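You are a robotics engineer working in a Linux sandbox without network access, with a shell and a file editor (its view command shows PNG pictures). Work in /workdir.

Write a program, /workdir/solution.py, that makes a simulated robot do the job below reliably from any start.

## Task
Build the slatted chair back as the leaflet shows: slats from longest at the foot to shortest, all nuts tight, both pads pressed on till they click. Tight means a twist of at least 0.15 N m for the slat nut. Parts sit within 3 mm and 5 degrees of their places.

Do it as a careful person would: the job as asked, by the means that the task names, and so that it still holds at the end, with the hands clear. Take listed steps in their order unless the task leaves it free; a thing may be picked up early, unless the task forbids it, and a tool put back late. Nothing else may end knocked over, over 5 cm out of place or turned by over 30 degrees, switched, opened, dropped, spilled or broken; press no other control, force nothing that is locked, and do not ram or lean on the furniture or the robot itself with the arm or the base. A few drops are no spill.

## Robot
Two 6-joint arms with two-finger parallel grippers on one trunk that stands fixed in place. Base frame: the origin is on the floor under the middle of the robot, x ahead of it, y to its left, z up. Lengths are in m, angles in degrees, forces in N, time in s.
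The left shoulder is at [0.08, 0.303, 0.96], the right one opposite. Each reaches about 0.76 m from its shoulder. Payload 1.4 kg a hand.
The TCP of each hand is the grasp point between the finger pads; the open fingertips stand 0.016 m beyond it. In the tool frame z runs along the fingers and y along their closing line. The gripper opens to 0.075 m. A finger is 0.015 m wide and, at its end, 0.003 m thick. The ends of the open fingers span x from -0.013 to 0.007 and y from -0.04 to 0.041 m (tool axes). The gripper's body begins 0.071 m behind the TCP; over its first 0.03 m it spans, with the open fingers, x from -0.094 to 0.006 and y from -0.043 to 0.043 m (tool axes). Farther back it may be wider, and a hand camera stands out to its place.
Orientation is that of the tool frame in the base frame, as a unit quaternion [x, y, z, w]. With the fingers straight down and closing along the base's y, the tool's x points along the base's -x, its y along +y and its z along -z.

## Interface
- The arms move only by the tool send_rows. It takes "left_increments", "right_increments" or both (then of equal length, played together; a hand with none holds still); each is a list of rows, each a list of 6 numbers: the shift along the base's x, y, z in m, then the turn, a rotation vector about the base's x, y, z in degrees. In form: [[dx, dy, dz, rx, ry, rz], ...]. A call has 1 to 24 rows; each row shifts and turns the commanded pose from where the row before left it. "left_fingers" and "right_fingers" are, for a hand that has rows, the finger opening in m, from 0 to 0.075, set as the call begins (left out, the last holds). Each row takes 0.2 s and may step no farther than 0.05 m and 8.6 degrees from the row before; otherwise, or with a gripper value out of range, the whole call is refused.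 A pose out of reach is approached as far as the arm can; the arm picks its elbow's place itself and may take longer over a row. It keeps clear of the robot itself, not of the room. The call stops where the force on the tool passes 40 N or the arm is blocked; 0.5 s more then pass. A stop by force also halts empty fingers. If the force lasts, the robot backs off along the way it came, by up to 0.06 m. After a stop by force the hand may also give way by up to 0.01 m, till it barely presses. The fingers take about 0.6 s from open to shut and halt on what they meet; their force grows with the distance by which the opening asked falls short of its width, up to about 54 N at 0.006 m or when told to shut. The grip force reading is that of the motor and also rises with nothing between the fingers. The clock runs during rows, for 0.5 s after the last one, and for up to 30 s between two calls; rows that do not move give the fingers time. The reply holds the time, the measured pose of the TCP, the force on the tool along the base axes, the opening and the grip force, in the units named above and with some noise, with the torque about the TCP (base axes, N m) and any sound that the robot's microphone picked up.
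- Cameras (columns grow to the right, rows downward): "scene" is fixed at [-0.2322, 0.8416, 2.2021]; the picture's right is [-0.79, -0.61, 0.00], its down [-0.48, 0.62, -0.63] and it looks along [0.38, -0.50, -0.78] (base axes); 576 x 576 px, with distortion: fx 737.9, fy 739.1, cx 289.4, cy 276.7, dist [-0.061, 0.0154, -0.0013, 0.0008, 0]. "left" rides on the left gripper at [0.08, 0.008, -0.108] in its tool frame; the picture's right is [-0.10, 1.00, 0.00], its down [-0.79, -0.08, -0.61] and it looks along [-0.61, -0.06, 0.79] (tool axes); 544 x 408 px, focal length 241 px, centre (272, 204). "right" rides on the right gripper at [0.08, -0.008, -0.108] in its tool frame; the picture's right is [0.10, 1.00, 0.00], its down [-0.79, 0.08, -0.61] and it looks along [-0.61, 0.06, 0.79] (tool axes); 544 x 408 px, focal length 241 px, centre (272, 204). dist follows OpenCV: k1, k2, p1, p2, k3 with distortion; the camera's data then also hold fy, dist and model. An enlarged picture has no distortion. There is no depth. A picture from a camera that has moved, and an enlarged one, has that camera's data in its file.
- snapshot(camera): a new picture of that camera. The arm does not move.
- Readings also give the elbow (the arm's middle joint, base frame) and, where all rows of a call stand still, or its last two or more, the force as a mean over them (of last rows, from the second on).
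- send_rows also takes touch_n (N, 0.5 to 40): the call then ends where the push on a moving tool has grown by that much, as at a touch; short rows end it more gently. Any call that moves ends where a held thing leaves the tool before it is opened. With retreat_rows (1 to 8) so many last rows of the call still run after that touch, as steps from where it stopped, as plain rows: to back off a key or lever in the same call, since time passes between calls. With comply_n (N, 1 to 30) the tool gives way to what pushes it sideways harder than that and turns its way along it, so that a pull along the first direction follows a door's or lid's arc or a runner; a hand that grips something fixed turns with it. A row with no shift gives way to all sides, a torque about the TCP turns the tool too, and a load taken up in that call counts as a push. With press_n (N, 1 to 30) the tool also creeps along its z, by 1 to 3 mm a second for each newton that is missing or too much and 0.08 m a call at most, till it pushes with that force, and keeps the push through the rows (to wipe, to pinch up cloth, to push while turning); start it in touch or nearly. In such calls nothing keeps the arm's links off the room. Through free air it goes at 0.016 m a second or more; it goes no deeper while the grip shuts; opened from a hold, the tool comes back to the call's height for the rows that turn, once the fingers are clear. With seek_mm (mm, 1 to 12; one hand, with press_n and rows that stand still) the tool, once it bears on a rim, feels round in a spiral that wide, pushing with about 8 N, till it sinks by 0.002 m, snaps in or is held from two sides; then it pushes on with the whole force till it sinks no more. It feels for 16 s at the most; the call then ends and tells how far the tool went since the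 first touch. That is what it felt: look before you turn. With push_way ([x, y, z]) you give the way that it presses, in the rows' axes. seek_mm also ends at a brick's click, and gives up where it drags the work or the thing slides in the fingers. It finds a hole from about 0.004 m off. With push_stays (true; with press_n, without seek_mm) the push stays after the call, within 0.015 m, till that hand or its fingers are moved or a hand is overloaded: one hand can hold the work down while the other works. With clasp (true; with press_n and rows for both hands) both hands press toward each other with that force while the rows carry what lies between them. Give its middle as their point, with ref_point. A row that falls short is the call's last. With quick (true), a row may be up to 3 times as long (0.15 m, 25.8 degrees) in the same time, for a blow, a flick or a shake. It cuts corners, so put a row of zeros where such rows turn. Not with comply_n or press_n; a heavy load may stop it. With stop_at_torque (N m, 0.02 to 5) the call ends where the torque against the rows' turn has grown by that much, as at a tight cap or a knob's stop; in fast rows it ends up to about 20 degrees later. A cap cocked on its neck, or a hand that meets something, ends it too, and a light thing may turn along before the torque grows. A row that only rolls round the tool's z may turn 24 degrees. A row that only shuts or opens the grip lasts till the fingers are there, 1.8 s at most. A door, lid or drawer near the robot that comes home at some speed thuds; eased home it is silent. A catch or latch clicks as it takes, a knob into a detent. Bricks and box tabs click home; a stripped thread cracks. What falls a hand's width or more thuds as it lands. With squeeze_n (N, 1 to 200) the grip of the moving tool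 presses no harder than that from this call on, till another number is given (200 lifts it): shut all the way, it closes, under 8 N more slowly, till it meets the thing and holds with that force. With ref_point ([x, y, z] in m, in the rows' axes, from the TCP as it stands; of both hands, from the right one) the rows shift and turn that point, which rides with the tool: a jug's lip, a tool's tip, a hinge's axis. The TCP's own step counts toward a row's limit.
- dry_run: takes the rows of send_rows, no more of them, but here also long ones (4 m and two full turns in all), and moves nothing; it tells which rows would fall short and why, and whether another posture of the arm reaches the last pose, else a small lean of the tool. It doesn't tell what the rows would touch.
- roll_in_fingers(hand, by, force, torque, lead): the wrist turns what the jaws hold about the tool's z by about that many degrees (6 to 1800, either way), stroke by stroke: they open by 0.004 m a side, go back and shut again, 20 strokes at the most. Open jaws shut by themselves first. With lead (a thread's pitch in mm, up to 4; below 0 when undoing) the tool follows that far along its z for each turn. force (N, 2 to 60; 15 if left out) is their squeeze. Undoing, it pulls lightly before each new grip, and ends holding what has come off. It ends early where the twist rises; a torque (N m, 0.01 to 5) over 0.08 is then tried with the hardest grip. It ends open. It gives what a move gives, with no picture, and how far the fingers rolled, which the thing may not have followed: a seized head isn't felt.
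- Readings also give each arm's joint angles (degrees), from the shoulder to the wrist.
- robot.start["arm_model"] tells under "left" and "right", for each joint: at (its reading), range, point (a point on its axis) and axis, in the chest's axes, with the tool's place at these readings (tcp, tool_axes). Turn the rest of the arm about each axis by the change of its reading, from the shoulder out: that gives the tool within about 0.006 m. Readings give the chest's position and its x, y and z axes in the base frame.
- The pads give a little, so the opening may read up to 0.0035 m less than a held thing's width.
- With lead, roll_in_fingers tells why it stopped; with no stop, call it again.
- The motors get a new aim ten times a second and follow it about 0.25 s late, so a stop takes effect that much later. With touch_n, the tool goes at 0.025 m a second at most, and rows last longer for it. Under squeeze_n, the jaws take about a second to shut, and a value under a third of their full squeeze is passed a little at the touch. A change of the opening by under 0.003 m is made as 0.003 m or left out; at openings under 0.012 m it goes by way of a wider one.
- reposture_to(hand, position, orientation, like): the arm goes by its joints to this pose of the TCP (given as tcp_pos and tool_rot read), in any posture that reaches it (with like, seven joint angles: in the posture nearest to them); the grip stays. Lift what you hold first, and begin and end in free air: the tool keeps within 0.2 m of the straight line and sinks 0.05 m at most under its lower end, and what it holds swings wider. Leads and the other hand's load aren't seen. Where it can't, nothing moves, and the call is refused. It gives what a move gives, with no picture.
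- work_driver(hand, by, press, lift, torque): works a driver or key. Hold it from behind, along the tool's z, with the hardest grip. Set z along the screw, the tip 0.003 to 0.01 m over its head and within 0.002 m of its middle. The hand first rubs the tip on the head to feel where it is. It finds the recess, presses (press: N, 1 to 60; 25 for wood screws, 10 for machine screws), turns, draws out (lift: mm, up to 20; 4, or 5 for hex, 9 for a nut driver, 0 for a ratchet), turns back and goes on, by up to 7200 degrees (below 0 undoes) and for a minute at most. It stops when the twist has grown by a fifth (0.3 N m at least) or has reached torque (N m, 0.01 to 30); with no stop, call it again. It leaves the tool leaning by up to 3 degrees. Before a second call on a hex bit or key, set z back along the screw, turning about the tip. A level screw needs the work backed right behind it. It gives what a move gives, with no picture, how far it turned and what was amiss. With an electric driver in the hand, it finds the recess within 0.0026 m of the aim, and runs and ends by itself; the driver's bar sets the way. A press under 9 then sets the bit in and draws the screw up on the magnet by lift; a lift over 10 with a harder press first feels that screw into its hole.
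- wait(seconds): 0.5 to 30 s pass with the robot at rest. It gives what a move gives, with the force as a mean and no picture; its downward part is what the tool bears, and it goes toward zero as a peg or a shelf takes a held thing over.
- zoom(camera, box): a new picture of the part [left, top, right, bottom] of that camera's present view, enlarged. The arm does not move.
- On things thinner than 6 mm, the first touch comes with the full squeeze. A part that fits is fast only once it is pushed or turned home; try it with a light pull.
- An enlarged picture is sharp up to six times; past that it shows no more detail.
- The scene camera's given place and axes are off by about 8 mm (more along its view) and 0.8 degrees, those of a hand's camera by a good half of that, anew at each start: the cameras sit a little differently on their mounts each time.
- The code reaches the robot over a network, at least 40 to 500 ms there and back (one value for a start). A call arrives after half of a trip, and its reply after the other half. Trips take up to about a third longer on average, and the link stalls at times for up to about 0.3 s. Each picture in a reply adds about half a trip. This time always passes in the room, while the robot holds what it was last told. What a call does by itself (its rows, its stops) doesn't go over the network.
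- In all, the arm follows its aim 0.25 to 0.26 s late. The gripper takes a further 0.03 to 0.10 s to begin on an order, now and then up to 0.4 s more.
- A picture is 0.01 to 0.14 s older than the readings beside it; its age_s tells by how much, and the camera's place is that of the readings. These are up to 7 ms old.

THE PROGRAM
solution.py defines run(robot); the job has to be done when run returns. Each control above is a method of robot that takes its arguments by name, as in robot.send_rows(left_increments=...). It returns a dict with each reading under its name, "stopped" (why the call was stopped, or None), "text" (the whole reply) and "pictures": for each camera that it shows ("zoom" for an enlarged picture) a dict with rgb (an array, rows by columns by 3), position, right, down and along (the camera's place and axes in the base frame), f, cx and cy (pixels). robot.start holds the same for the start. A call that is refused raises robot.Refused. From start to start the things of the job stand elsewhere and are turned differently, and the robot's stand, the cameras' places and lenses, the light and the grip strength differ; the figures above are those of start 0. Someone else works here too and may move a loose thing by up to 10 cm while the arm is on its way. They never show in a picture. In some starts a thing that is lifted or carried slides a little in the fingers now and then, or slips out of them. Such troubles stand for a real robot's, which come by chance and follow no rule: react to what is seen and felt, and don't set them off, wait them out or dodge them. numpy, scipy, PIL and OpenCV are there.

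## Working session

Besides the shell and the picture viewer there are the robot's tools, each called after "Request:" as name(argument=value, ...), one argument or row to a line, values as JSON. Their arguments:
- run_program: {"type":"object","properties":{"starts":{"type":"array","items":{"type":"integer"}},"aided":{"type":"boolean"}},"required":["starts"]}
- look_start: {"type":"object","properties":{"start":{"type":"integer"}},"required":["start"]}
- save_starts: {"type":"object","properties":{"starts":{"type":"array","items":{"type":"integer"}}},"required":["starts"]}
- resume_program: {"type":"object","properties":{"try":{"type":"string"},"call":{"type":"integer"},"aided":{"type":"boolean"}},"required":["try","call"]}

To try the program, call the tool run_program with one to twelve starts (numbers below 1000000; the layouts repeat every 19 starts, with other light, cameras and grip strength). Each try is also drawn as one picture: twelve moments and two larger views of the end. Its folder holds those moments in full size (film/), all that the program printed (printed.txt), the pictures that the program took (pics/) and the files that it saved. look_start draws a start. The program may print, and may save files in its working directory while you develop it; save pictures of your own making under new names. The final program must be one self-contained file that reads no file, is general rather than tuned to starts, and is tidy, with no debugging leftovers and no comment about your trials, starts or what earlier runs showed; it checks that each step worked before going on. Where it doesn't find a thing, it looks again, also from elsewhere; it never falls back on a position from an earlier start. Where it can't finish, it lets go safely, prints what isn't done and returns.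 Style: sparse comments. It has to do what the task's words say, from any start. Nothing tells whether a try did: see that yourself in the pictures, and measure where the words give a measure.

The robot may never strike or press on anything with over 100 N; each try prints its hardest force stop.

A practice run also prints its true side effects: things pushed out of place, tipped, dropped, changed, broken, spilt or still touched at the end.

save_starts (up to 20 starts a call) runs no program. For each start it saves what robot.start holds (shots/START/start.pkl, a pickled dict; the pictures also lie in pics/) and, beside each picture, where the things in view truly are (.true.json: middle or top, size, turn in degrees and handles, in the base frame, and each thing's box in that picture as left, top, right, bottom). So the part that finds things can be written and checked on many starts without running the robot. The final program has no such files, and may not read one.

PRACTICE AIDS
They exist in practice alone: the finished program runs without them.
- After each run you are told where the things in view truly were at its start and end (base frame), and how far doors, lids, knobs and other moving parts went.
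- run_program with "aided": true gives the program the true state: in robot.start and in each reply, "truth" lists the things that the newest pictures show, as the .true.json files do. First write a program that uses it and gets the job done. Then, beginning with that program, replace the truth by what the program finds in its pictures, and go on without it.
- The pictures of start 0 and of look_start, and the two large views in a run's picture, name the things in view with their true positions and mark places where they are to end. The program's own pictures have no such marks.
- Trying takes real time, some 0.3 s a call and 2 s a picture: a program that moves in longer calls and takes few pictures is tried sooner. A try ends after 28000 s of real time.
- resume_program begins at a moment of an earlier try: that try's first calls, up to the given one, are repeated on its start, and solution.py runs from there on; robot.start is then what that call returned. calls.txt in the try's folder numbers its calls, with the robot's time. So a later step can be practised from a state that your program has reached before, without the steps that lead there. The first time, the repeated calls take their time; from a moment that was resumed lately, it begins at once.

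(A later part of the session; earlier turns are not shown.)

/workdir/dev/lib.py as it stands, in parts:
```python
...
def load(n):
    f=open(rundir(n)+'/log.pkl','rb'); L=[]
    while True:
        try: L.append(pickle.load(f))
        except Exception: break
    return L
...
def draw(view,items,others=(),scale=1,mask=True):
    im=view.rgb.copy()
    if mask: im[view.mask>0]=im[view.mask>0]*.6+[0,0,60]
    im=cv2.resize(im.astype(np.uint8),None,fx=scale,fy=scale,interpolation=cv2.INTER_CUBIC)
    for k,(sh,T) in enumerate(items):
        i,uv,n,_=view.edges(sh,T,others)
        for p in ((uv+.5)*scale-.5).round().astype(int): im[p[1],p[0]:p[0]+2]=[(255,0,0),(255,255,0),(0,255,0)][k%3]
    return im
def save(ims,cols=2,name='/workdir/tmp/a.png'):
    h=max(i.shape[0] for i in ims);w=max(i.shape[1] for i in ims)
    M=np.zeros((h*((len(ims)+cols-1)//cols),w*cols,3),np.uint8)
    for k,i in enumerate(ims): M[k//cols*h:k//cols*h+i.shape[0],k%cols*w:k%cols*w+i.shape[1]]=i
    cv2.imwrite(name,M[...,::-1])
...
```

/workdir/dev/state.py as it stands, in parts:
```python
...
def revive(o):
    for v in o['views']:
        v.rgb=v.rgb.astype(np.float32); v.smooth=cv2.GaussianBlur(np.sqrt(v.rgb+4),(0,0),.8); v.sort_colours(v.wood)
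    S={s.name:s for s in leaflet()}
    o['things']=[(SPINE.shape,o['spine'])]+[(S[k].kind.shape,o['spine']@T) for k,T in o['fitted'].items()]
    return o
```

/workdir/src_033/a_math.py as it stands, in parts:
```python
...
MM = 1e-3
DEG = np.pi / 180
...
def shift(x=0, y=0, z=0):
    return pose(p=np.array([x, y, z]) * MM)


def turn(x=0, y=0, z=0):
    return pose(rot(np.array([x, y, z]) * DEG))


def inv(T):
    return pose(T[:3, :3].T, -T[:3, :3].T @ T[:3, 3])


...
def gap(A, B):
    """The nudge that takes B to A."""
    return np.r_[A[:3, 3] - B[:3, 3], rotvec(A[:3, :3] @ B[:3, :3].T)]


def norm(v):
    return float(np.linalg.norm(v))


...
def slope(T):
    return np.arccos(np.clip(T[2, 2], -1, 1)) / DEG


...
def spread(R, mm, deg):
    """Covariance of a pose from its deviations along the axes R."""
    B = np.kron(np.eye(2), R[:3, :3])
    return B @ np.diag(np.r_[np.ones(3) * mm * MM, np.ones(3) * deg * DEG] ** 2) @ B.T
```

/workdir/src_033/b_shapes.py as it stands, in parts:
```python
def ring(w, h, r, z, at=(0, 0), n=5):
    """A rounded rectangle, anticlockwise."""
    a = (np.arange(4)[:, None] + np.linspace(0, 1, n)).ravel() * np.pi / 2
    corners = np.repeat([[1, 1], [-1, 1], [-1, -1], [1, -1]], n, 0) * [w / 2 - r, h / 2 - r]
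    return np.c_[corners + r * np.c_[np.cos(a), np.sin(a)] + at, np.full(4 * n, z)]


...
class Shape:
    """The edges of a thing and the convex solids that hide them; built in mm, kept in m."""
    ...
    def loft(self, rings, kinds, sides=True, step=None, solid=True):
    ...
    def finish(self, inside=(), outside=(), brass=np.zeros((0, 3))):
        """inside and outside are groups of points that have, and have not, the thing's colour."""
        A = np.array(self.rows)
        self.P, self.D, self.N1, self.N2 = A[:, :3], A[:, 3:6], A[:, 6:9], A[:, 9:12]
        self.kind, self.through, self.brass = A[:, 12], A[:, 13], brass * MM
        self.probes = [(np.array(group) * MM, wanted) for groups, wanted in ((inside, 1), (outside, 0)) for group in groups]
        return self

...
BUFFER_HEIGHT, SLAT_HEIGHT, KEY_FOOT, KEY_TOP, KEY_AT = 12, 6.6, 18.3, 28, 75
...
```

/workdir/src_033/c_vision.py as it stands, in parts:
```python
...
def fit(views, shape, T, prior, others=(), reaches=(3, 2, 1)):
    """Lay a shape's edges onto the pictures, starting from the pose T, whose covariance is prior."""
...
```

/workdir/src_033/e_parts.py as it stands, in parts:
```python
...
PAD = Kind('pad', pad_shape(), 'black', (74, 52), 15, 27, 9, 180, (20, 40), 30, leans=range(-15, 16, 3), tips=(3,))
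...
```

```bash
cd /workdir; cat dev/drv.py dev/e19.py dev/state.py dev/t4.py; cat dev/nuts.py; cat dev/tr.sh
```

```text
import functools as _ft, traceback as _tb
np.set_printoptions(precision=2,suppress=True,linewidth=200)
_UN=np.repeat([MM,DEG],3)
_STATE=None
def _plain(x):
    if isinstance(x,np.ndarray): return ('np',x.tolist())
    if isinstance(x,Kind): return ('kind',x.name)
    if isinstance(x,Step): return ('step',x.name)
    if isinstance(x,dict): return ('dict',[(_plain(k),_plain(v)) for k,v in x.items()])
    if isinstance(x,(list,set)): return (type(x).__name__,[_plain(v) for v in x])
    if isinstance(x,np.generic): return x.item()
    return x
def _back(x,job):
    if not isinstance(x,tuple): return x
    t,v=x
    if t=='np': return np.array(v)
    if t=='kind': return next(k for k in [BUFFER,NUT,PAD,SPINE,*SLATS] if k.name==v)
    if t=='step': return next(s for s in job.steps if s.name==v)
    if t=='dict': return {_back(a,job):_back(b,job) for a,b in v}
    return (list if t=='list' else set)(_back(a,job) for a in v)
def _checkpoint(job,name):
    r=job.link.robot
    st=dict(name=name,n=r.n+(_STATE['n'] if _STATE else 0),model=job._model,job={k:_plain(v) for k,v in vars(job).items() if k not in('link','arms','left','right','steps','_model','random')},
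        arms=[{k:_plain(v) for k,v in vars(a).items() if k not in('link','chain')} for a in job.arms])
    open('checkpoints.txt','a').write(repr(st)+'\n')
def _make(robot):
    if _STATE: robot.start={**robot.start,**_STATE['model']}
    job=Job(robot); job._model={k:robot.start[k] for k in('arm_model','chest position')}
    if _STATE:
        for k,v in _STATE['job'].items(): setattr(job,k.replace('dropped','last_seen'),_back(v,job))
        for a,d in zip(job.arms,_STATE['arms']):
            for k,v in d.items(): setattr(a,k,_back(v,job))
    _G['job']=job
    return job
_G={}
def _log(*a):
    r=_G['job'].link
    open('trace.txt','a').write(f"{r.robot.n:4d} {r.reply.get('time',0):6.1f} "+' '.join(str(x) for x in a)+'\n')
def _wrap(cls,name,after=None,before=None):
    fn=getattr(cls,name)
    @_ft.wraps(fn)
    def w(self,*a,**k):
        if before: before(self,*a,**k)
        try: out=fn(self,*a,**k)
        except Trouble as t:
            if not getattr(t,'told',0): _log('TROUBLE in',name,':',t); t.told=1
            raise
        if after: after(self,out,*a,**k)
        return out
    setattr(cls,name,w)
def _p(T): return f"{T[:3,3]/MM} yaw {heading(T):.1f} slope {slope(T):.1f}"
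def _true(j,step,word):
    T=j.link.reply.get('truth',[]); p=j.seat(step)[:2,3]+[.02,0]
    return [(t['centre'][2],t['yaw']) for t in T if (word in t['name'] and norm(t['centre'][:2]-p)<.035) or 'spine' in t['name']]
def _hooks():
    def b(j,step): _log('=====',step.name); _checkpoint(j,step.name)
    _wrap(Job,'mount',before=b)
    _wrap(Job,'pull_spine',before=lambda j:_checkpoint(j,'pull'),after=lambda j,o:_log('pulled',_p(j.spine)))
    _wrap(Job,'calibrate',after=lambda j,o:_log('calibrated',_p(j.spine),[gap(a.eye,a.mount)/_UN for a in j.arms]))
    _wrap(Job,'plan',after=lambda j,o,step,T,v:_log('plan',_p(T),'cost %.1f'%o[0],o[1] and (o[1].name,'tool yaw %.0f tilt %.0f lean %.0f'%(heading(o[2]@turn(y=180)),-np.arcsin(o[2][2,0])/DEG,np.arcsin(o[2][2,1])/DEG))))
    _wrap(Job,'grasp',after=lambda j,o,arm,kind,tool,w:_log('grasp',arm.name,'miss',gap(arm.tool(),tool)/_UN,'width',arm.width))
    def g0(j,arm,views): _G['g']=arm.grip
    _wrap(Job,'see_grip',before=g0,after=lambda j,o,arm,views:_log('grip change',gap(arm.grip,_G['g'])/_UN,'score %.2f'%_G['best']))
    def s0(j,*a,**k): _G['s']=j.spine
    _wrap(Job,'see_spine',before=s0,after=lambda j,o,*a,**k:_log('spine change',gap(j.spine,_G['s'])/_UN,'score %.2f n %d'%(_G['fit'].score,_G['fit'].count)))
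    def l0(a,T,g,*r): _G.update(T=T,lg=g,n0=a.link.robot.n); _log('land from',gap(a.tool()@g,T)/_UN)
    _wrap(Arm,'land',before=l0,after=lambda a,o,T,g,*r:_log('landed   ',gap(a.tool()@g,T)/_UN,'pulses',a.link.robot.n-_G['n0']-1,a.force))
    def sg(j,o,arm,step): _log('sight: part at',gap(arm.tool()@arm.grip,shift(z=step.travel)@j.seat(step))[:5]/_UN[:5])
    _wrap(Job,'sight',after=sg)
    def go(j,o,arm,*poses,**k):
        if k.get('free') is False and not k.get('quick'): _log('pushed: miss',gap(arm.tool(),poses[-1])/_UN,'force',arm.force)
    _wrap(Job,'go',after=go)
    _wrap(Job,'relay',before=lambda j,arm,step,rest:_log('relay',arm.name,_p(rest)))
    _wrap(Job,'put_down',before=lambda j,arm:_log('put down',arm.name,'slope %.0f'%slope(righted(arm.grip)@arm.grip)),after=lambda j,o,arm:_log('   at',j.last_seen/MM))
    _wrap(Job,'insert',before=lambda j,arm,step:(_log('insert',arm.name),_checkpoint(j,'insert '+step.name)))
    _wrap(Job,'sits',after=lambda j,o,step,*a:_log('sits',o,gap(j.spine@j.fitted[step],j.seat(step))/_UN))
    _wrap(Job,'look_over',after=lambda j,o,arm,pts,*a,**k:_log('look',arm.name,pts.mean(0)[:2]/MM,'from',_p(arm.tool()@turn(y=180))))
    def tw(j,o,arm,step,start,angles,**k): _log('twist',arm.name,o,'by %.0f'%((heading(start@inv(arm.tool()))+20)%360-20),'w %.1f'%arm.width,'from',(start-j.at_nut(step,0))[:3,3]/MM,'T',arm.torque,arm.force,_true(j,step,'nut'))
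    _wrap(Job,'twist',after=tw)
    _wrap(Job,'tighten',before=lambda j,step:_checkpoint(j,'tighten '+step.name)); _wrap(Job,'click',before=lambda j,step:_checkpoint(j,'click '+step.name))
    _wrap(Arm,'press',after=lambda a,o,n,**k:_log('pressed',a.name,a.force,'clicks',a.link.clicks,'deep %.0f'%((a.tool()-a.tool(a.aim))[2,3]/MM)))
    _wrap(Job,'recover',before=lambda j:(_log('recover'),_checkpoint(j,'recover')))
    def ask(l,r,name,**k):
        t=[x[:110] for x in r['text'].split('\n') if x.startswith(('heard','stopped')) or 'out of reach' in x]
        if t: _log('   !',t)
    _wrap(Link,'ask',after=ask)
    for n in('pick','fetch','search_spine'): _wrap(Job,n)
    global fit,recognise
    f0,r0=fit,recognise
    def fit(*a,**k):
        f=_G['fit']=f0(*a,**k)
        _G['best']=max(f.score,_G.get('best',0) if _G.get('views') is a[0] and _G.get('shape') is a[1] else 0); _G['views'],_G['shape']=a[:2]
        return f
    def recognise(views,kind,T,*a,**k):
        f=r0(views,kind,T,*a,**k)
        _log('recognise',kind.name,f'{f.score:.2f} n {f.count} {_p(f.T)} moved {gap(f.T,T)/_UN}' if f else f"none at {_p(T)} best {_G['best']:.2f}")
        return f
_hooks()
def _guard(fn):
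    def run(robot):
        job=_make(robot if hasattr(type(robot),'reply') else Rec(robot))
        try: fn(job)
        except Exception as e:
            _log(_tb.format_exc()); print('FAILED',repr(e))
    return run
@_guard
def run(job):
    if job.origin is None: job.attempt(job.calibrate)
    if not _STATE or _STATE['name']=='pull': job.attempt(job.pull_spine)
    for step in job.steps:
        if step not in job.done: job.attempt(job.mount,step)
    for arm in job.arms: job.park(arm)
"""job_at(run, call): the Job of the current src, in the state that the run had when it asked for call+1; its link replays on from there"""
from lib import *
def job_at(run,call):
    sts=[eval(l,{'nan':np.nan,'inf':np.inf}) for l in open(rundir(run)+'/checkpoints.txt')]
    st=[s for s in sts if s['n']<=call and not s['name'].startswith(('insert','tighten','click','recover'))][-1]
    r=Replay(run,call); r.n=st['n']
    i=max(i for i in range(r.n+1) if 'left_joint angles' in r.L[i][2]); r.start=r.last=r.L[i][2]
    src=open(rundir(run)+'/solution.py').read().replace('_STATE=None','_STATE=_ST'); G={'_ST':st}
    cwd=os.getcwd(); os.chdir('/workdir/tmp'); open('trace.txt','w'); exec(compile(src,'program.py','exec'),G)
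    try: G['run'](r)
    except End as e: print('replayed to',r.n,e)
    os.chdir(cwd); old=G['_G']['job']; r.upto=10**9
    r.start={**old.link.reply,**old._model}; job=Job(r); H={}
    exec(open('/workdir/dev/drv.py').read().split('def _checkpoint')[0],globals(),H); globals().update(H)
    for k,v in vars(old).items():
        if k not in('link','arms','left','right','steps','_model','random'): setattr(job,k,_back(G['_plain'](v),job))
    for a,b in zip(job.arms,old.arms):
        for k,v in vars(b).items():
            if k not in('link','chain'): setattr(a,k,_back(G['_plain'](v),job))
    return job,r
def view_at(job,r,arm,i):
    p=r.reply(i)['pictures']; return View(next(iter(p.values())),arm)
def collect_from(run,checkpoint,method,upto=10**9):
    """replays from a checkpoint; returns the state before each call of a Job method(arm, views)"""
    sts=[eval(l,{'nan':np.nan,'inf':np.inf}) for l in open(rundir(run)+'/checkpoints.txt')]
    st=next(s for s in sts if s['name']==checkpoint); r=Replay(run,upto); r.n=st['n']
    i=max(i for i in range(r.n+1) if 'left_joint angles' in r.L[i][2]); r.start=r.last=r.L[i][2]
    src=open(rundir(run)+'/solution.py').read().replace('_STATE=None','_STATE=_ST'); G={'_ST':st}; out=[]
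    cwd=os.getcwd(); os.chdir('/workdir/tmp'); open('trace.txt','w'); exec(compile(src,'program.py','exec'),G)
    fn=getattr(G['Job'],method)
    def conv(v):
        u=View.__new__(View); u.__dict__.update({k:x for k,x in vars(v).items() if k!='colour'}); u.rgb=u.rgb.astype(np.uint8); u.smooth=None; return u
    def w(j,arm,views,*a,**k):
        o=dict(run=run,n=r.n,spine=j.spine,tool=arm.tool(),grip=arm.grip,held=arm.held and arm.held.name,fitted={s.name:T for s,T in j.fitted.items()},views=[conv(v) for v in views]); out.append(o)
        res=fn(j,arm,views,*a,**k); o['after']=arm.grip; return res
    setattr(G['Job'],method,w)
    try: G['run'](r)
    except End: pass
    os.chdir(cwd); return out
def revive(o):
    for v in o['views']:
        v.rgb=v.rgb.astype(np.float32); v.smooth=cv2.GaussianBlur(np.sqrt(v.rgb+4),(0,0),.8); v.sort_colours(v.wood)
    S={s.name:s for s in leaflet()}
    o['things']=[(SPINE.shape,o['spine'])]+[(S[k].kind.shape,o['spine']@T) for k,T in o['fitted'].items()]
    return o
from state import *
O=[revive(o) for f in 'ab' for o in pickle.load(open(f'/workdir/tmp/pads{f}.pkl','rb'))]
ims=[]; last=None
for o in O:
    tool,g,views=o['tool'],o['grip'],o['views']
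    prior=spread(tool,np.array([4,.8,4]),np.array([2,1.5,1.5]))
    fits=[fit(views,PAD.shape,tool@shift(x,0,z)@g,prior,o['things'],(3,2,1.5,1)) for x in(-4,0,4) for z in(-5,0,5)]
    f=max(fits,key=lambda f:f.score); a=fit(views,PAD.shape,tool@o['after'],prior/100,o['things'],(1,))
    key=o['run'],tuple(np.round(gap(o['after'],turn(y=180))[3:5]/DEG/3))
    if a.score<.76 or key!=last: print(o['run'],o['n'],'was %.2f'%a.score,'best %.2f n %d'%(f.score,f.count),(gap(inv(tool)@f.T,o['after'])/UN).round(1),(inv(tool)@f.T)[:3,3]/MM)
    if f.score<.76 and key!=last and len(ims)<9: ims.append(draw(views[0],[(PAD.shape,f.T)],o['things'],.9,False))
    last=key
save(ims,3)
"""nuts.py run: one line per nut: strokes (angle turned; s=torque stop, L=left the tool, t=tested torque)"""
import sys,glob,re
for d in sorted(glob.glob(f'/workdir/runs/{int(sys.argv[1]):03d}_*')):
    cur=None; flag=''; out=[]
    for l in open(d+'/trace.txt'):
        if '=====' in l:
            name=l.split('===== ')[1].strip(); cur=name if 'nut' in name else None
            if cur and (not out or out[-1][0]!=cur): out.append([cur,''])
        if not cur: continue
        if 'torque grew' in l: flag='s'
        if 'left the tool' in l: flag='L'
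        if 'TROUBLE' in l: out[-1][1]+=' !'
        m=re.search(r'twist (\w+) (\w+) by (-?\d+) w (\S+) from .*? T (\S+) .*\[\((.*)\)\]',l)
        if m:
            by,T=int(m[3]),float(m[5]); last=m[6].split('(')[-1]
            if not out[-1][1]: out[-1][1]=m[1][0]
            out[-1][1]+= f' {flag}{by}' if flag else (' .' if T<.13 else f' .({T})') if by>60 else f'/{round(T*100)}'
            flag=''; out[-1][2:]=[last]
    for o in out: print(d.split('start')[1],o[0][-1],*o[1:])
#!/bin/bash
# tr.sh run_start [extra pattern to hide]
f=$(ls -d /workdir/runs/$(printf %03d ${1%_*})_start${1#*_})/trace.txt
grep -v "grip change\|spine change\|^  \+File\|^    \+[a-z~^]\|land from\|^$${2:+\|$2}" $f | cut -c1-150
```

```bash
cd /workdir; cat dev/lib.py | head -80; ls -la tmp/*.pkl
```

```text
"""offline helpers on the current src"""
import sys,glob,pickle,os,time
sys.path.insert(0,'/workdir/dev')
for _f in sorted(glob.glob('/workdir/src/*.py')): exec(compile(open(_f).read(),_f,'exec'))
np.set_printoptions(precision=2,suppress=True,linewidth=190)
UN=np.repeat([MM,DEG],3)
def rundir(n):
    if isinstance(n,str) and '_' in n:
        a,b=n.split('_'); return f'/workdir/runs/{int(a):03d}_start{b}'
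    return sorted(glob.glob(f'/workdir/runs/{int(n):03d}_*'))[0]
def load(n):
    f=open(rundir(n)+'/log.pkl','rb'); L=[]
    while True:
        try: L.append(pickle.load(f))
        except Exception: break
    return L
def withrgb(n,i,r):
    out={}
    for c,p in (r.get('pictures') or {}).items():
        out[c]=p if 'rgb' in p else {**p,'rgb':cv2.imread(f'{rundir(n)}/pics/{i:03d}_{c}.png')[...,::-1]}
    return {**r,'pictures':out}
def draw(view,items,others=(),scale=1,mask=True):
    im=view.rgb.copy()
    if mask: im[view.mask>0]=im[view.mask>0]*.6+[0,0,60]
    im=cv2.resize(im.astype(np.uint8),None,fx=scale,fy=scale,interpolation=cv2.INTER_CUBIC)
    for k,(sh,T) in enumerate(items):
        i,uv,n,_=view.edges(sh,T,others)
        for p in ((uv+.5)*scale-.5).round().astype(int): im[p[1],p[0]:p[0]+2]=[(255,0,0),(255,255,0),(0,255,0)][k%3]
    return im
def save(ims,cols=2,name='/workdir/tmp/a.png'):
    h=max(i.shape[0] for i in ims);w=max(i.shape[1] for i in ims)
    M=np.zeros((h*((len(ims)+cols-1)//cols),w*cols,3),np.uint8)
    for k,i in enumerate(ims): M[k//cols*h:k//cols*h+i.shape[0],k%cols*w:k%cols*w+i.shape[1]]=i
    cv2.imwrite(name,M[...,::-1])
class End(BaseException): pass
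class Replay:
    """plays a logged run back to the program"""
    class Refused(Exception): pass
    def __init__(s,n,upto=10**9):
        s.L=load(n); s.n=0; s.upto=upto; d=rundir(n)+'/pics/'
        files=sorted((f for f in os.listdir(d) if f.endswith('.png') and not f.startswith('000_')),key=lambda f:int(f.split('_')[0]))
        calls=[i for i,(name,k,r) in enumerate(s.L) if i and r.get('pictures')]
        s.files={i:d+f for i,f in zip(calls,files[len(files)-len(calls):])}
        s.start=s.last=s.L[0][2]
    def reply(s,i):
        r=s.L[i][2]
        if i in s.files: r={**r,'pictures':{c:{**p,'rgb':cv2.imread(s.files[i])[...,::-1]} for c,p in r['pictures'].items()}}
        return r
    def __getattr__(s,name):
        def call(**k):
            if s.n+1>=min(len(s.L),s.upto+1): raise End('log ends')
            if s.L[s.n+1][0]!=name: raise End(f'call {s.n+1}: logged {s.L[s.n+1][0]}, asked {name}')
            s.n+=1; s.last=s.reply(s.n); return s.last
        return call
def collect(run,names,upto=10**9):
    """replays a run with its own program; returns (call, method, job state, args) snapshots taken after the named Job methods"""
    import copy
    r=Replay(run,upto); G={}; src=open(rundir(run)+'/solution.py').read(); cwd=os.getcwd(); os.chdir('/workdir/tmp'); open('trace.txt','w'); out=[]
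    exec(compile(src,'program.py','exec'),G)
    def hook(name):
        fn=getattr(G['Job'],name)
        def w(j,*a,**k):
            o=fn(j,*a,**k); arm=a[0] if a and hasattr(a[0],'tool') else None
            out.append(dict(n=r.n,name=name,args=a,spine=j.spine,table=j.table,tool=arm and arm.tool(),grip=arm and arm.grip,held=arm and arm.held and arm.held.name,fitted={s.name:T for s,T in j.fitted.items()}))
            return o
        setattr(G['Job'],name,w)
    for n in names: hook(n)
    try: G['run'](r)
    except End: pass
    os.chdir(cwd)
    def conv(v):
        u=View.__new__(View); u.__dict__.update({k:x for k,x in vars(v).items() if k!='colour'}); return u
    for o in out: o['views']=[conv(v) for a in o['args'] if isinstance(a,list) for v in a]; del o['args']
    return out
-rw-r--r-- 1 agent agent       862 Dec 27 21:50 tmp/cal.pkl
-rw-r--r-- 1 agent agent     12286 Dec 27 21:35 tmp/cam_4_0.pkl
-rw-r--r-- 1 agent agent     11968 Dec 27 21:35 tmp/cam_4_12.pkl
-rw-r--r-- 1 agent agent 368496426 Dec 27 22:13 tmp/log.pkl
-rw-r--r-- 1 agent agent     34797 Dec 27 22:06 tmp/out.pkl
-rw-r--r-- 1 agent agent  58690491 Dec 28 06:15 tmp/padsa.pkl
-rw-r--r-- 1 agent agent  14229675 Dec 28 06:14 tmp/padsb.pkl
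-rw-r--r-- 1 agent agent  77695526 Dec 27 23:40 tmp/s15.pkl
-rw-r--r-- 1 agent agent     14613 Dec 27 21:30 tmp/sfm_4_0.pkl
-rw-r--r-- 1 agent agent     14613 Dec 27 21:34 tmp/sfm_4_12.pkl
-rw-r--r-- 1 agent agent     77149 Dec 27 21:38 tmp/spinefits.pkl
-rw-r--r-- 1 agent agent  59932380 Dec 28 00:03 tmp/v18.pkl
```

```bash
cd /workdir/dev; cat > t5.py <<'E'
from state import *
O=[revive(o) for f in 'ab' for o in pickle.load(open(f'/workdir/tmp/pads{f}.pkl','rb'))]
O=[o for o in O if not (o['run']=='33_16' and o['n']>1300)]
S=[];last=None
for o in O:
    key=o['run'],tuple(np.round(gap(o['after'],turn(y=180))[3:5]/DEG/3)),round(o['after'][0,3]/.003)
    if key!=last: S.append(o)
    last=key
print(len(S))
def shape(p):
    s=Shape(2.5)
    s.loft([ring(p['bw']-2*i,p['bh']-2*i,p['br']-i,z) for i,z in ((p['ch'],0),(0,p['ch']),(0,p['z1']))],[s.OUTLINE,s.OUTLINE,s.NONE])
    rings=[ring(p['cw']-2*p['lo'],p['chh']-2*p['lo'],p['cr']-p['lo'],p['z1']),ring(p['cw'],p['chh'],p['cr'],p['z1']+p['lz'])]
    for a in np.radians([0,25,50,70,90]):
        inset=p['ins']*(1-np.cos(a))
        rings.append(ring(p['cw']-2*inset,p['chh']-2*inset,p['cr']-p['k']*inset,p['z2']+(29-p['z2'])*np.sin(a)))
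    s.loft(rings,[s.CREASE]+[s.OUTLINE]*6)
    return s.finish()
def score(sh,multi=False):
    out=[]
    for o in S:
        tool=o['tool']; prior=spread(tool,np.array([4,.8,4]),np.array([2,1.5,1.5]))
        T=o.get('T',tool@o['after'])
        G=[tool@shift(x,0,z)@inv(tool)@T for x in(-3,0,3) for z in(-4,0,4)] if multi else [T]
        f=max((fit(o['views'],sh,g,prior,(),(2,1) if not multi else (3,2,1)) for g in G),key=lambda f:f.score)
        if multi: o['T']=f.T
        out.append(f.score)
    return np.array(out)
if __name__=='__main__':
    t=time.time(); print('old',score(PAD.shape,True).round(2),score(PAD.shape).mean(),time.time()-t)
    p=dict(bw=70,bh=48,br=15,ch=.6,z1=12.5,cw=74,chh=52.5,cr=17.3,lo=1.,lz=1.5,z2=18.5,ins=9.8,k=.8)
    st=dict(bw=1,bh=1,br=2,ch=.4,z1=1,cw=.6,chh=.6,cr=2,lo=.6,lz=.8,z2=1.5,ins=1.5,k=.15)
    for it in range(5):
        best=score(shape(p),True); print(best.round(2)); best=score(shape(p)).mean()
        for k in p:
            for d in (1,-1):
                imp=False
                while True:
                    q={**p,k:p[k]+d*st[k]*(1 if it<2 else .5)}
                    if q[k]<=.05 or q['z1']+q['lz']>=q['z2']-.1 or q['cr']-q['k']*q['ins']<.5: break
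                    v=score(shape(q)).mean()
                    if v>best+1e-4: best,p,imp=v,q,True
                    else: break
                if imp: break
        print(it,round(best,4),{k:round(v,2) for k,v in p.items()},time.time()-t,flush=True)
    pickle.dump(p,open('/workdir/tmp/padp.pkl','wb'))
    save([draw(o['views'][0],[(shape(p),o['T'])],(),.9,False) for o in S[::max(1,len(S)//9)][:9]],3)
E
timeout 560 python3 t5.py 2>&1 | cut -c1-260 | head -40
```

```text
30
old [0.67 0.74 0.72 0.68 0.69 0.84 0.84 0.84 0.84 0.85 0.82 0.84 0.84 0.83 0.78 0.84 0.84 0.84 0.84 0.85 0.84 0.85 0.69 0.83 0.67 0.74 0.67 0.85 0.83 0.82] 0.7879912602226795 2.035269021987915
[0.69 0.78 0.71 0.75 0.73 0.84 0.84 0.85 0.85 0.86 0.81 0.85 0.84 0.84 0.81 0.85 0.85 0.85 0.84 0.86 0.84 0.85 0.74 0.84 0.73 0.75 0.71 0.85 0.84 0.83]
0 0.8359 {'bw': 69, 'bh': 49, 'br': 15, 'ch': 1.0, 'z1': 12.5, 'cw': 73.4, 'chh': 52.5, 'cr': 17.3, 'lo': 0.4, 'lz': 2.3, 'z2': 18.5, 'ins': 9.8, 'k': 0.95} 8.741368055343628
[0.83 0.83 0.83 0.83 0.86 0.83 0.84 0.84 0.85 0.86 0.81 0.84 0.84 0.85 0.85 0.85 0.84 0.85 0.84 0.84 0.84 0.84 0.81 0.84 0.85 0.84 0.84 0.86 0.85 0.83]
1 0.8375 {'bw': 69, 'bh': 49, 'br': 15, 'ch': 1.0, 'z1': 12.5, 'cw': 73.4, 'chh': 52.5, 'cr': 17.3, 'lo': 0.4, 'lz': 2.3, 'z2': 18.5, 'ins': 9.8, 'k': 0.95} 14.545163869857788
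[0.83 0.83 0.83 0.83 0.86 0.83 0.84 0.84 0.84 0.85 0.79 0.84 0.84 0.85 0.85 0.85 0.84 0.85 0.84 0.85 0.84 0.85 0.81 0.86 0.85 0.84 0.84 0.86 0.85 0.83]
2 0.8378 {'bw': 69, 'bh': 49, 'br': 15, 'ch': 1.0, 'z1': 12.5, 'cw': 73.4, 'chh': 52.5, 'cr': 17.3, 'lo': 0.4, 'lz': 2.7, 'z2': 18.5, 'ins': 10.55, 'k': 0.95} 20.41074562072754
[0.84 0.83 0.82 0.83 0.86 0.84 0.85 0.85 0.84 0.85 0.78 0.84 0.83 0.85 0.85 0.85 0.84 0.84 0.83 0.84 0.84 0.84 0.82 0.86 0.86 0.84 0.83 0.86 0.85 0.83]
3 0.8377 {'bw': 69, 'bh': 49, 'br': 15, 'ch': 1.0, 'z1': 12.5, 'cw': 73.1, 'chh': 52.5, 'cr': 17.3, 'lo': 0.4, 'lz': 3.1, 'z2': 18.5, 'ins': 10.55, 'k': 0.95} 26.319071531295776
[0.83 0.82 0.82 0.83 0.85 0.84 0.85 0.85 0.85 0.85 0.79 0.84 0.83 0.85 0.85 0.85 0.84 0.85 0.84 0.84 0.84 0.85 0.82 0.85 0.85 0.84 0.84 0.85 0.84 0.83]
4 0.8367 {'bw': 69, 'bh': 49, 'br': 15, 'ch': 1.2, 'z1': 12.5, 'cw': 73.1, 'chh': 52.5, 'cr': 17.3, 'lo': 0.7, 'lz': 3.1, 'z2': 18.5, 'ins': 10.55, 'k': 0.95} 32.10487365722656
```

View /workdir/tmp/a.png

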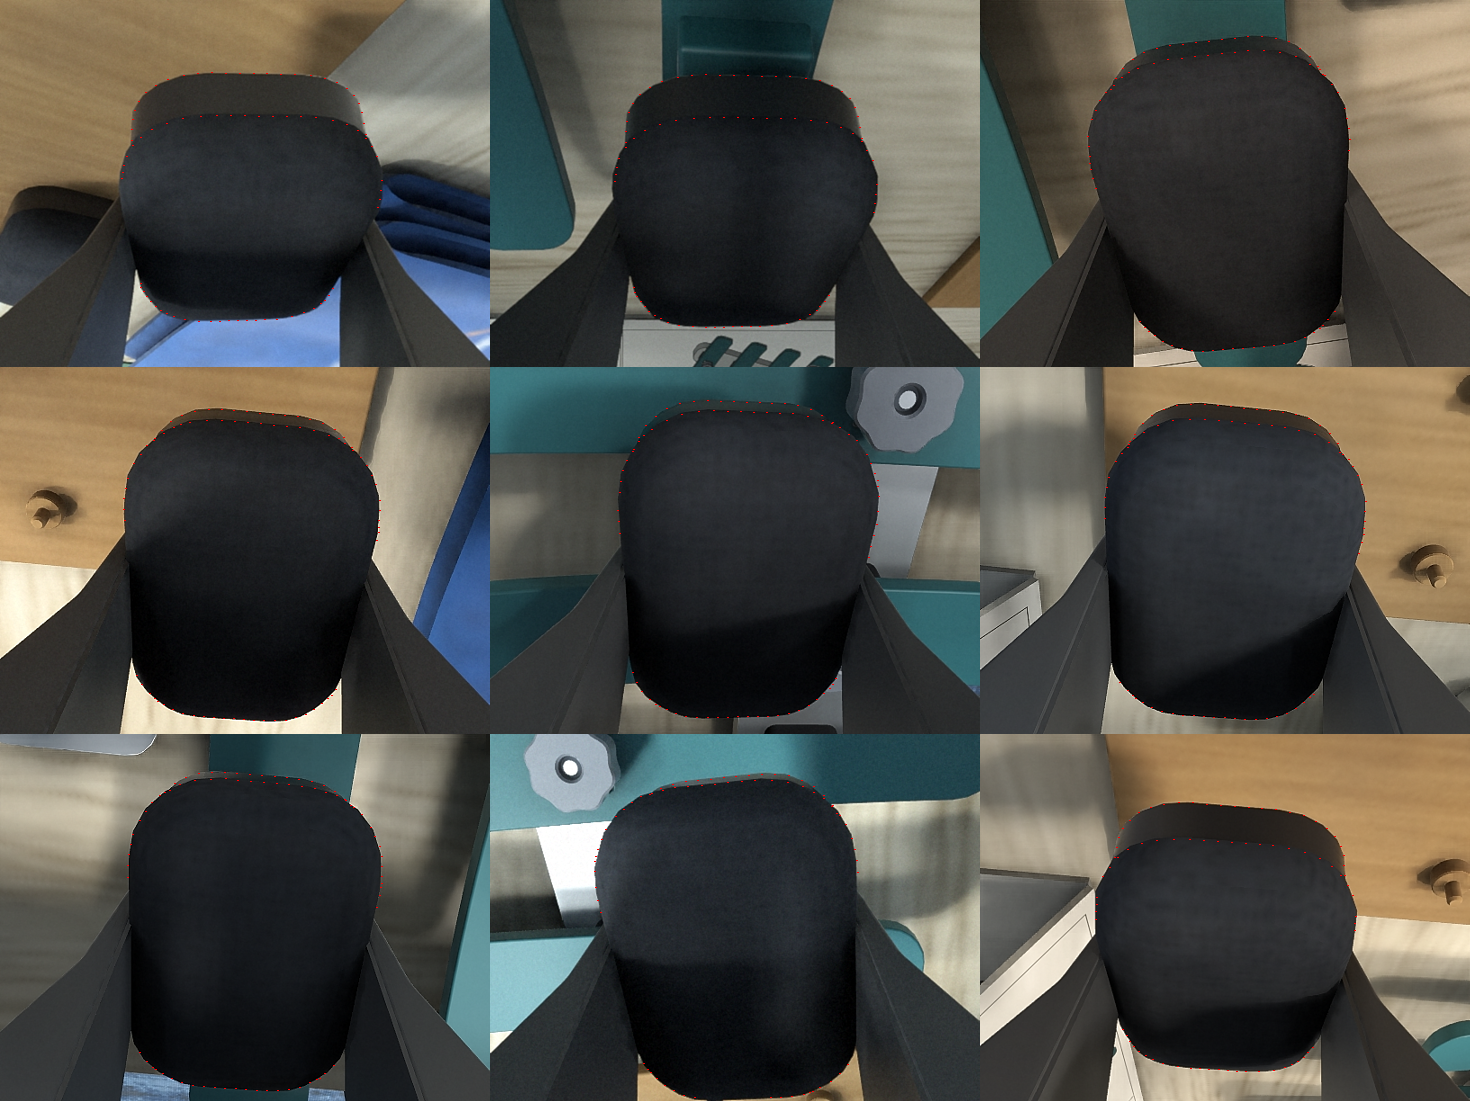

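```bash
cd /workdir/dev; python3 - <<'E'
import json,glob
f=sorted(glob.glob('/workdir/shots/*/pics/*scene*.true.json')+glob.glob('/workdir/shots/*/*scene*.true.json'))[0]
d=json.load(open(f)); d=d if isinstance(d,list) else d.get('things',d)
for t in d:
    if 'pad' in t['name']: print(t)
E
cat > t6.py <<'E'
from t5 import *
p=pickle.load(open('/workdir/tmp/padp.pkl','rb')); p.update(ch=1,cw=73.4,lo=.5,lz=2.7,ins=10.3)
sh=shape(p)
for o in O:
    tool=o['tool']; prior=spread(tool,np.array([4,.8,4]),np.array([2,1.5,1.5]))
    g=o['grip']
    fs=[fit(o['views'],sh,tool@shift(x,0,z)@g,prior,o['things'],(4,2.5,1.5,1)) for x,z in [(0,0)]+[(x,z) for x in(-4,4) for z in(-5,5)]]
    f=max(fs,key=lambda f:f.score)
    seat=min((o['spine']@o['fitted']['extra long slat']@shift(x,0,KEY_TOP) for x in(75,-75)),key=lambda T:norm((T-f.T)[:2,3]))
    d=(f.T-seat)[:3,3]/MM; d0=(tool@o['after']-seat)[:3,3]/MM
    if norm(d)<20 or fs[0].score<f.score-.02: print(o['run'],o['n'],'%.2f %.2f'%(fs[0].score,f.score),d.round(1),'old',d0.round(1),'grip',((inv(tool)@f.T)[:3,3]/MM).round(1),'slope %.1f'%slope(f.T))
E
python3 t6.py | cut -c1-170 | head -70
```

```text
{'name': 'lumbar pad', 'centre': [0.568, -0.382, 0.763], 'size': [0.052, 0.074, 0.029], 'yaw': 0.0, 'tilt': 0, 'foot_top_z': [0.749, 0.778], 'box': [307, 184, 334, 209]}
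{'name': 'lumbar pad', 'centre': [0.568, -0.502, 0.763], 'size': [0.052, 0.074, 0.029], 'yaw': 0.0, 'tilt': 0, 'foot_top_z': [0.749, 0.778], 'box': [333, 161, 358, 186]}
30
33_2 1442 0.82 0.82 [-8.5 -3.6  4.9] old [-7.9 -3.5  4.8] grip [ 7.8 -1.8 23.5] slope 2.2
33_2 1456 0.82 0.82 [-1.2 -3.1  8.8] old [-0.2 -3.   8.2] grip [ 7.7 -1.8 23.6] slope 0.5
33_2 1468 0.82 0.82 [-1.3 -4.4  7.2] old [-0.6 -4.3  6.5] grip [ 7.6 -1.8 23.6] slope 0.6
33_2 1480 0.82 0.82 [-0.1 -3.   8.2] old [ 0.7 -3.   7.7] grip [ 7.6 -1.8 23.6] slope 0.4
33_2 1492 0.83 0.83 [-1.6 -2.6  9.8] old [-0.5 -2.5  9.1] grip [ 7.7 -1.7 23.6] slope 0.5
33_2 1504 0.83 0.83 [-0.3 -1.3  9.6] old [ 0.8 -1.2  8.9] grip [ 7.5 -1.7 23.7] slope 0.2
33_2 1516 0.83 0.83 [-1.2 -2.7 11.5] old [ 0.2 -2.6 10.6] grip [ 7.5 -1.6 23.6] slope 0.4
33_4 867 0.61 0.85 [  78.1 -355.4    6. ] old [  78.1 -356.5    5.3] grip [13.3 -0.1 21.1] slope 3.8
33_4 905 0.84 0.85 [-3.  -0.6  7.9] old [-2.4 -0.6  7.3] grip [ 2.3 -0.3 19. ] slope 1.8
33_4 910 0.84 0.85 [-0.2 -0.7  2.9] old [ 0.4 -0.7  2.3] grip [ 2.3 -0.3 19. ] slope 1.8
33_4 923 0.84 0.84 [-1.3  0.  -6.9] old [-0.7  0.1 -7.5] grip [ 2.3 -0.3 19. ] slope 2.0
33_4 969 0.84 0.84 [-0.6 -0.   5. ] old [-0.1 -0.1  4.3] grip [-2.  -0.1 26.7] slope 1.0
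33_4 982 0.85 0.85 [ 0.7  0.9 -0.4] old [ 1.3  0.9 -1.2] grip [-1.9 -0.1 26.6] slope 1.6
33_4 986 0.84 0.84 [-1.2 -1.6  4.2] old [-0.6 -1.5  3.5] grip [-1.9 -0.1 26.6] slope 1.1
33_4 990 0.84 0.84 [-1.2 -1.   6.7] old [-0.6 -0.9  6. ] grip [-1.9 -0.1 26.6] slope 0.9
33_4 998 0.85 0.85 [-2.3 -0.2 -7. ] old [-1.7 -0.2 -7.8] grip [-1.9 -0.1 26.6] slope 1.2
33_5 1032 0.85 0.85 [-1.6  0.2  7.6] old [-0.8  0.   6.7] grip [ 2.5  0.4 21.3] slope 1.2
33_5 1037 0.85 0.85 [-0.4 -0.8  8.4] old [ 0.4 -0.9  7.5] grip [ 2.5  0.4 21.3] slope 0.7
33_5 1043 0.85 0.85 [-1.7  0.1 -5.9] old [-0.9 -0.1 -6.9] grip [ 2.6  0.4 21.2] slope 0.5
33_5 1087 0.60 0.85 [ 184.9 -483.    34.7] old [ 185.  -483.9   34. ] grip [ 4.7 -1.8 26.6] slope 1.8
33_5 1095 0.84 0.84 [-0.4  1.5  7.6] old [0.5 1.6 6.9] grip [ 4.6 -1.9 26.6] slope 0.5
33_5 1102 0.84 0.84 [-0.9  0.7 -3.8] old [ 0.1  0.8 -4.6] grip [ 4.6 -1.9 26.6] slope 1.3
33_9 1291 0.85 0.85 [-1.7  0.2 12.7] old [-1.   0.2 12.1] grip [ 0.1 -0.7 21. ] slope 0.4
33_9 1296 0.85 0.85 [-0.5  1.3  5.7] old [0.2 1.3 5. ] grip [ 0.2 -0.7 20.9] slope 0.7
33_9 1302 0.85 0.85 [ 0.9 -0.3  1.6] old [ 1.5 -0.4  1. ] grip [ 0.1 -0.7 21. ] slope 1.1
33_9 1306 0.85 0.85 [-0.6  0.2  6.2] old [0.  0.1 5.5] grip [ 0.1 -0.7 21. ] slope 0.5
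33_9 1310 0.85 0.85 [-0.3 -0.1  8.6] old [ 0.3 -0.1  7.9] grip [ 0.1 -0.7 21. ] slope 0.4
33_9 1320 0.85 0.85 [-2.   0.6 -6. ] old [-1.3  0.5 -6.7] grip [ 0.1 -0.7 21. ] slope 0.3
33_9 1366 0.84 0.84 [ 3.2  5.6 13.9] old [ 2.6  5.5 13.1] grip [-1.9  0.  21. ] slope 1.5
33_9 1408 0.84 0.84 [-0.9  1.2  4.8] old [-0.4  1.   4. ] grip [-2.4  0.9 18.7] slope 1.0
33_9 1416 0.81 0.83 [ 1.  -1.4 -0.7] old [ 1.5 -1.5 -1.5] grip [-2.5  0.9 18.7] slope 1.0
33_9 1420 0.81 0.83 [-0.6  0.9  4.5] old [-0.1  0.7  3.9] grip [-2.5  0.9 18.8] slope 1.5
33_9 1424 0.83 0.83 [-1.4  0.5  6.6] old [-0.9  0.4  5.8] grip [-2.5  0.9 18.7] slope 0.2
33_9 1431 0.83 0.83 [-2.2 -0.  -6.2] old [-1.7 -0.2 -6.9] grip [-2.5  0.9 18.7] slope 1.2
33_10 1052 0.82 0.82 [-3.6 -1.1  6.5] old [-2.3 -1.1  5.6] grip [ 4.9  0.  20.7] slope 1.6
33_10 1061 0.81 0.82 [-2.1  0.1 -5.9] old [-1.2  0.1 -6.5] grip [ 4.8 -0.  20.7] slope 0.6
33_10 1116 0.83 0.84 [-1.4 -0.8  3.2] old [-0.7 -0.9  2.4] grip [-0.4  0.1 17.7] slope 1.0
33_10 1123 0.84 0.84 [-2.3 -0.2 -5.3] old [-1.5 -0.3 -6.2] grip [-0.4  0.1 17.7] slope 1.7
33_15 1299 0.85 0.85 [-5.  -1.1 13.9] old [-3.2 -1.2 12.7] grip [ 5.6  0.1 21.1] slope 1.5
33_15 1304 0.84 0.84 [-0.5  0.6  8.4] old [0.3 0.6 7.7] grip [ 5.5  0.1 21.2] slope 0.9
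33_15 1314 0.84 0.84 [-1.4 -1.8 -7. ] old [ 0.2 -1.9 -8.1] grip [ 5.5  0.1 21.2] slope 1.1
33_15 1364 0.66 0.84 [-3.6  0.2 38.1] old [-3.   0.2 37.4] grip [-0.9  0.  20.8] slope 0.7
33_15 1369 0.84 0.84 [0.2 0.5 5.4] old [0.9 0.4 4.7] grip [-0.9  0.1 20.8] slope 0.5
33_15 1378 0.83 0.83 [-0.3  1.   0.2] old [ 0.4  1.  -0.6] grip [-0.9  0.1 20.8] slope 1.1
33_15 1382 0.84 0.84 [-0.1 -1.8  5.8] old [ 0.6 -1.9  5. ] grip [-0.9  0.1 20.8] slope 0.8
33_15 1386 0.84 0.84 [0.1 0.9 9.1] old [0.8 0.9 8.3] grip [-0.9  0.  20.8] slope 0.2
33_15 1395 0.83 0.83 [-2.1  0.7 -5.3] old [-1.4  0.6 -6.1] grip [-0.9  0.1 20.8] slope 0.7
33_16 1291 0.61 0.63 [  32.9 -124.9    6.1] old [  35.3 -126.3   15.7] grip [-2.9 -0.6 25.1] slope 9.5
```

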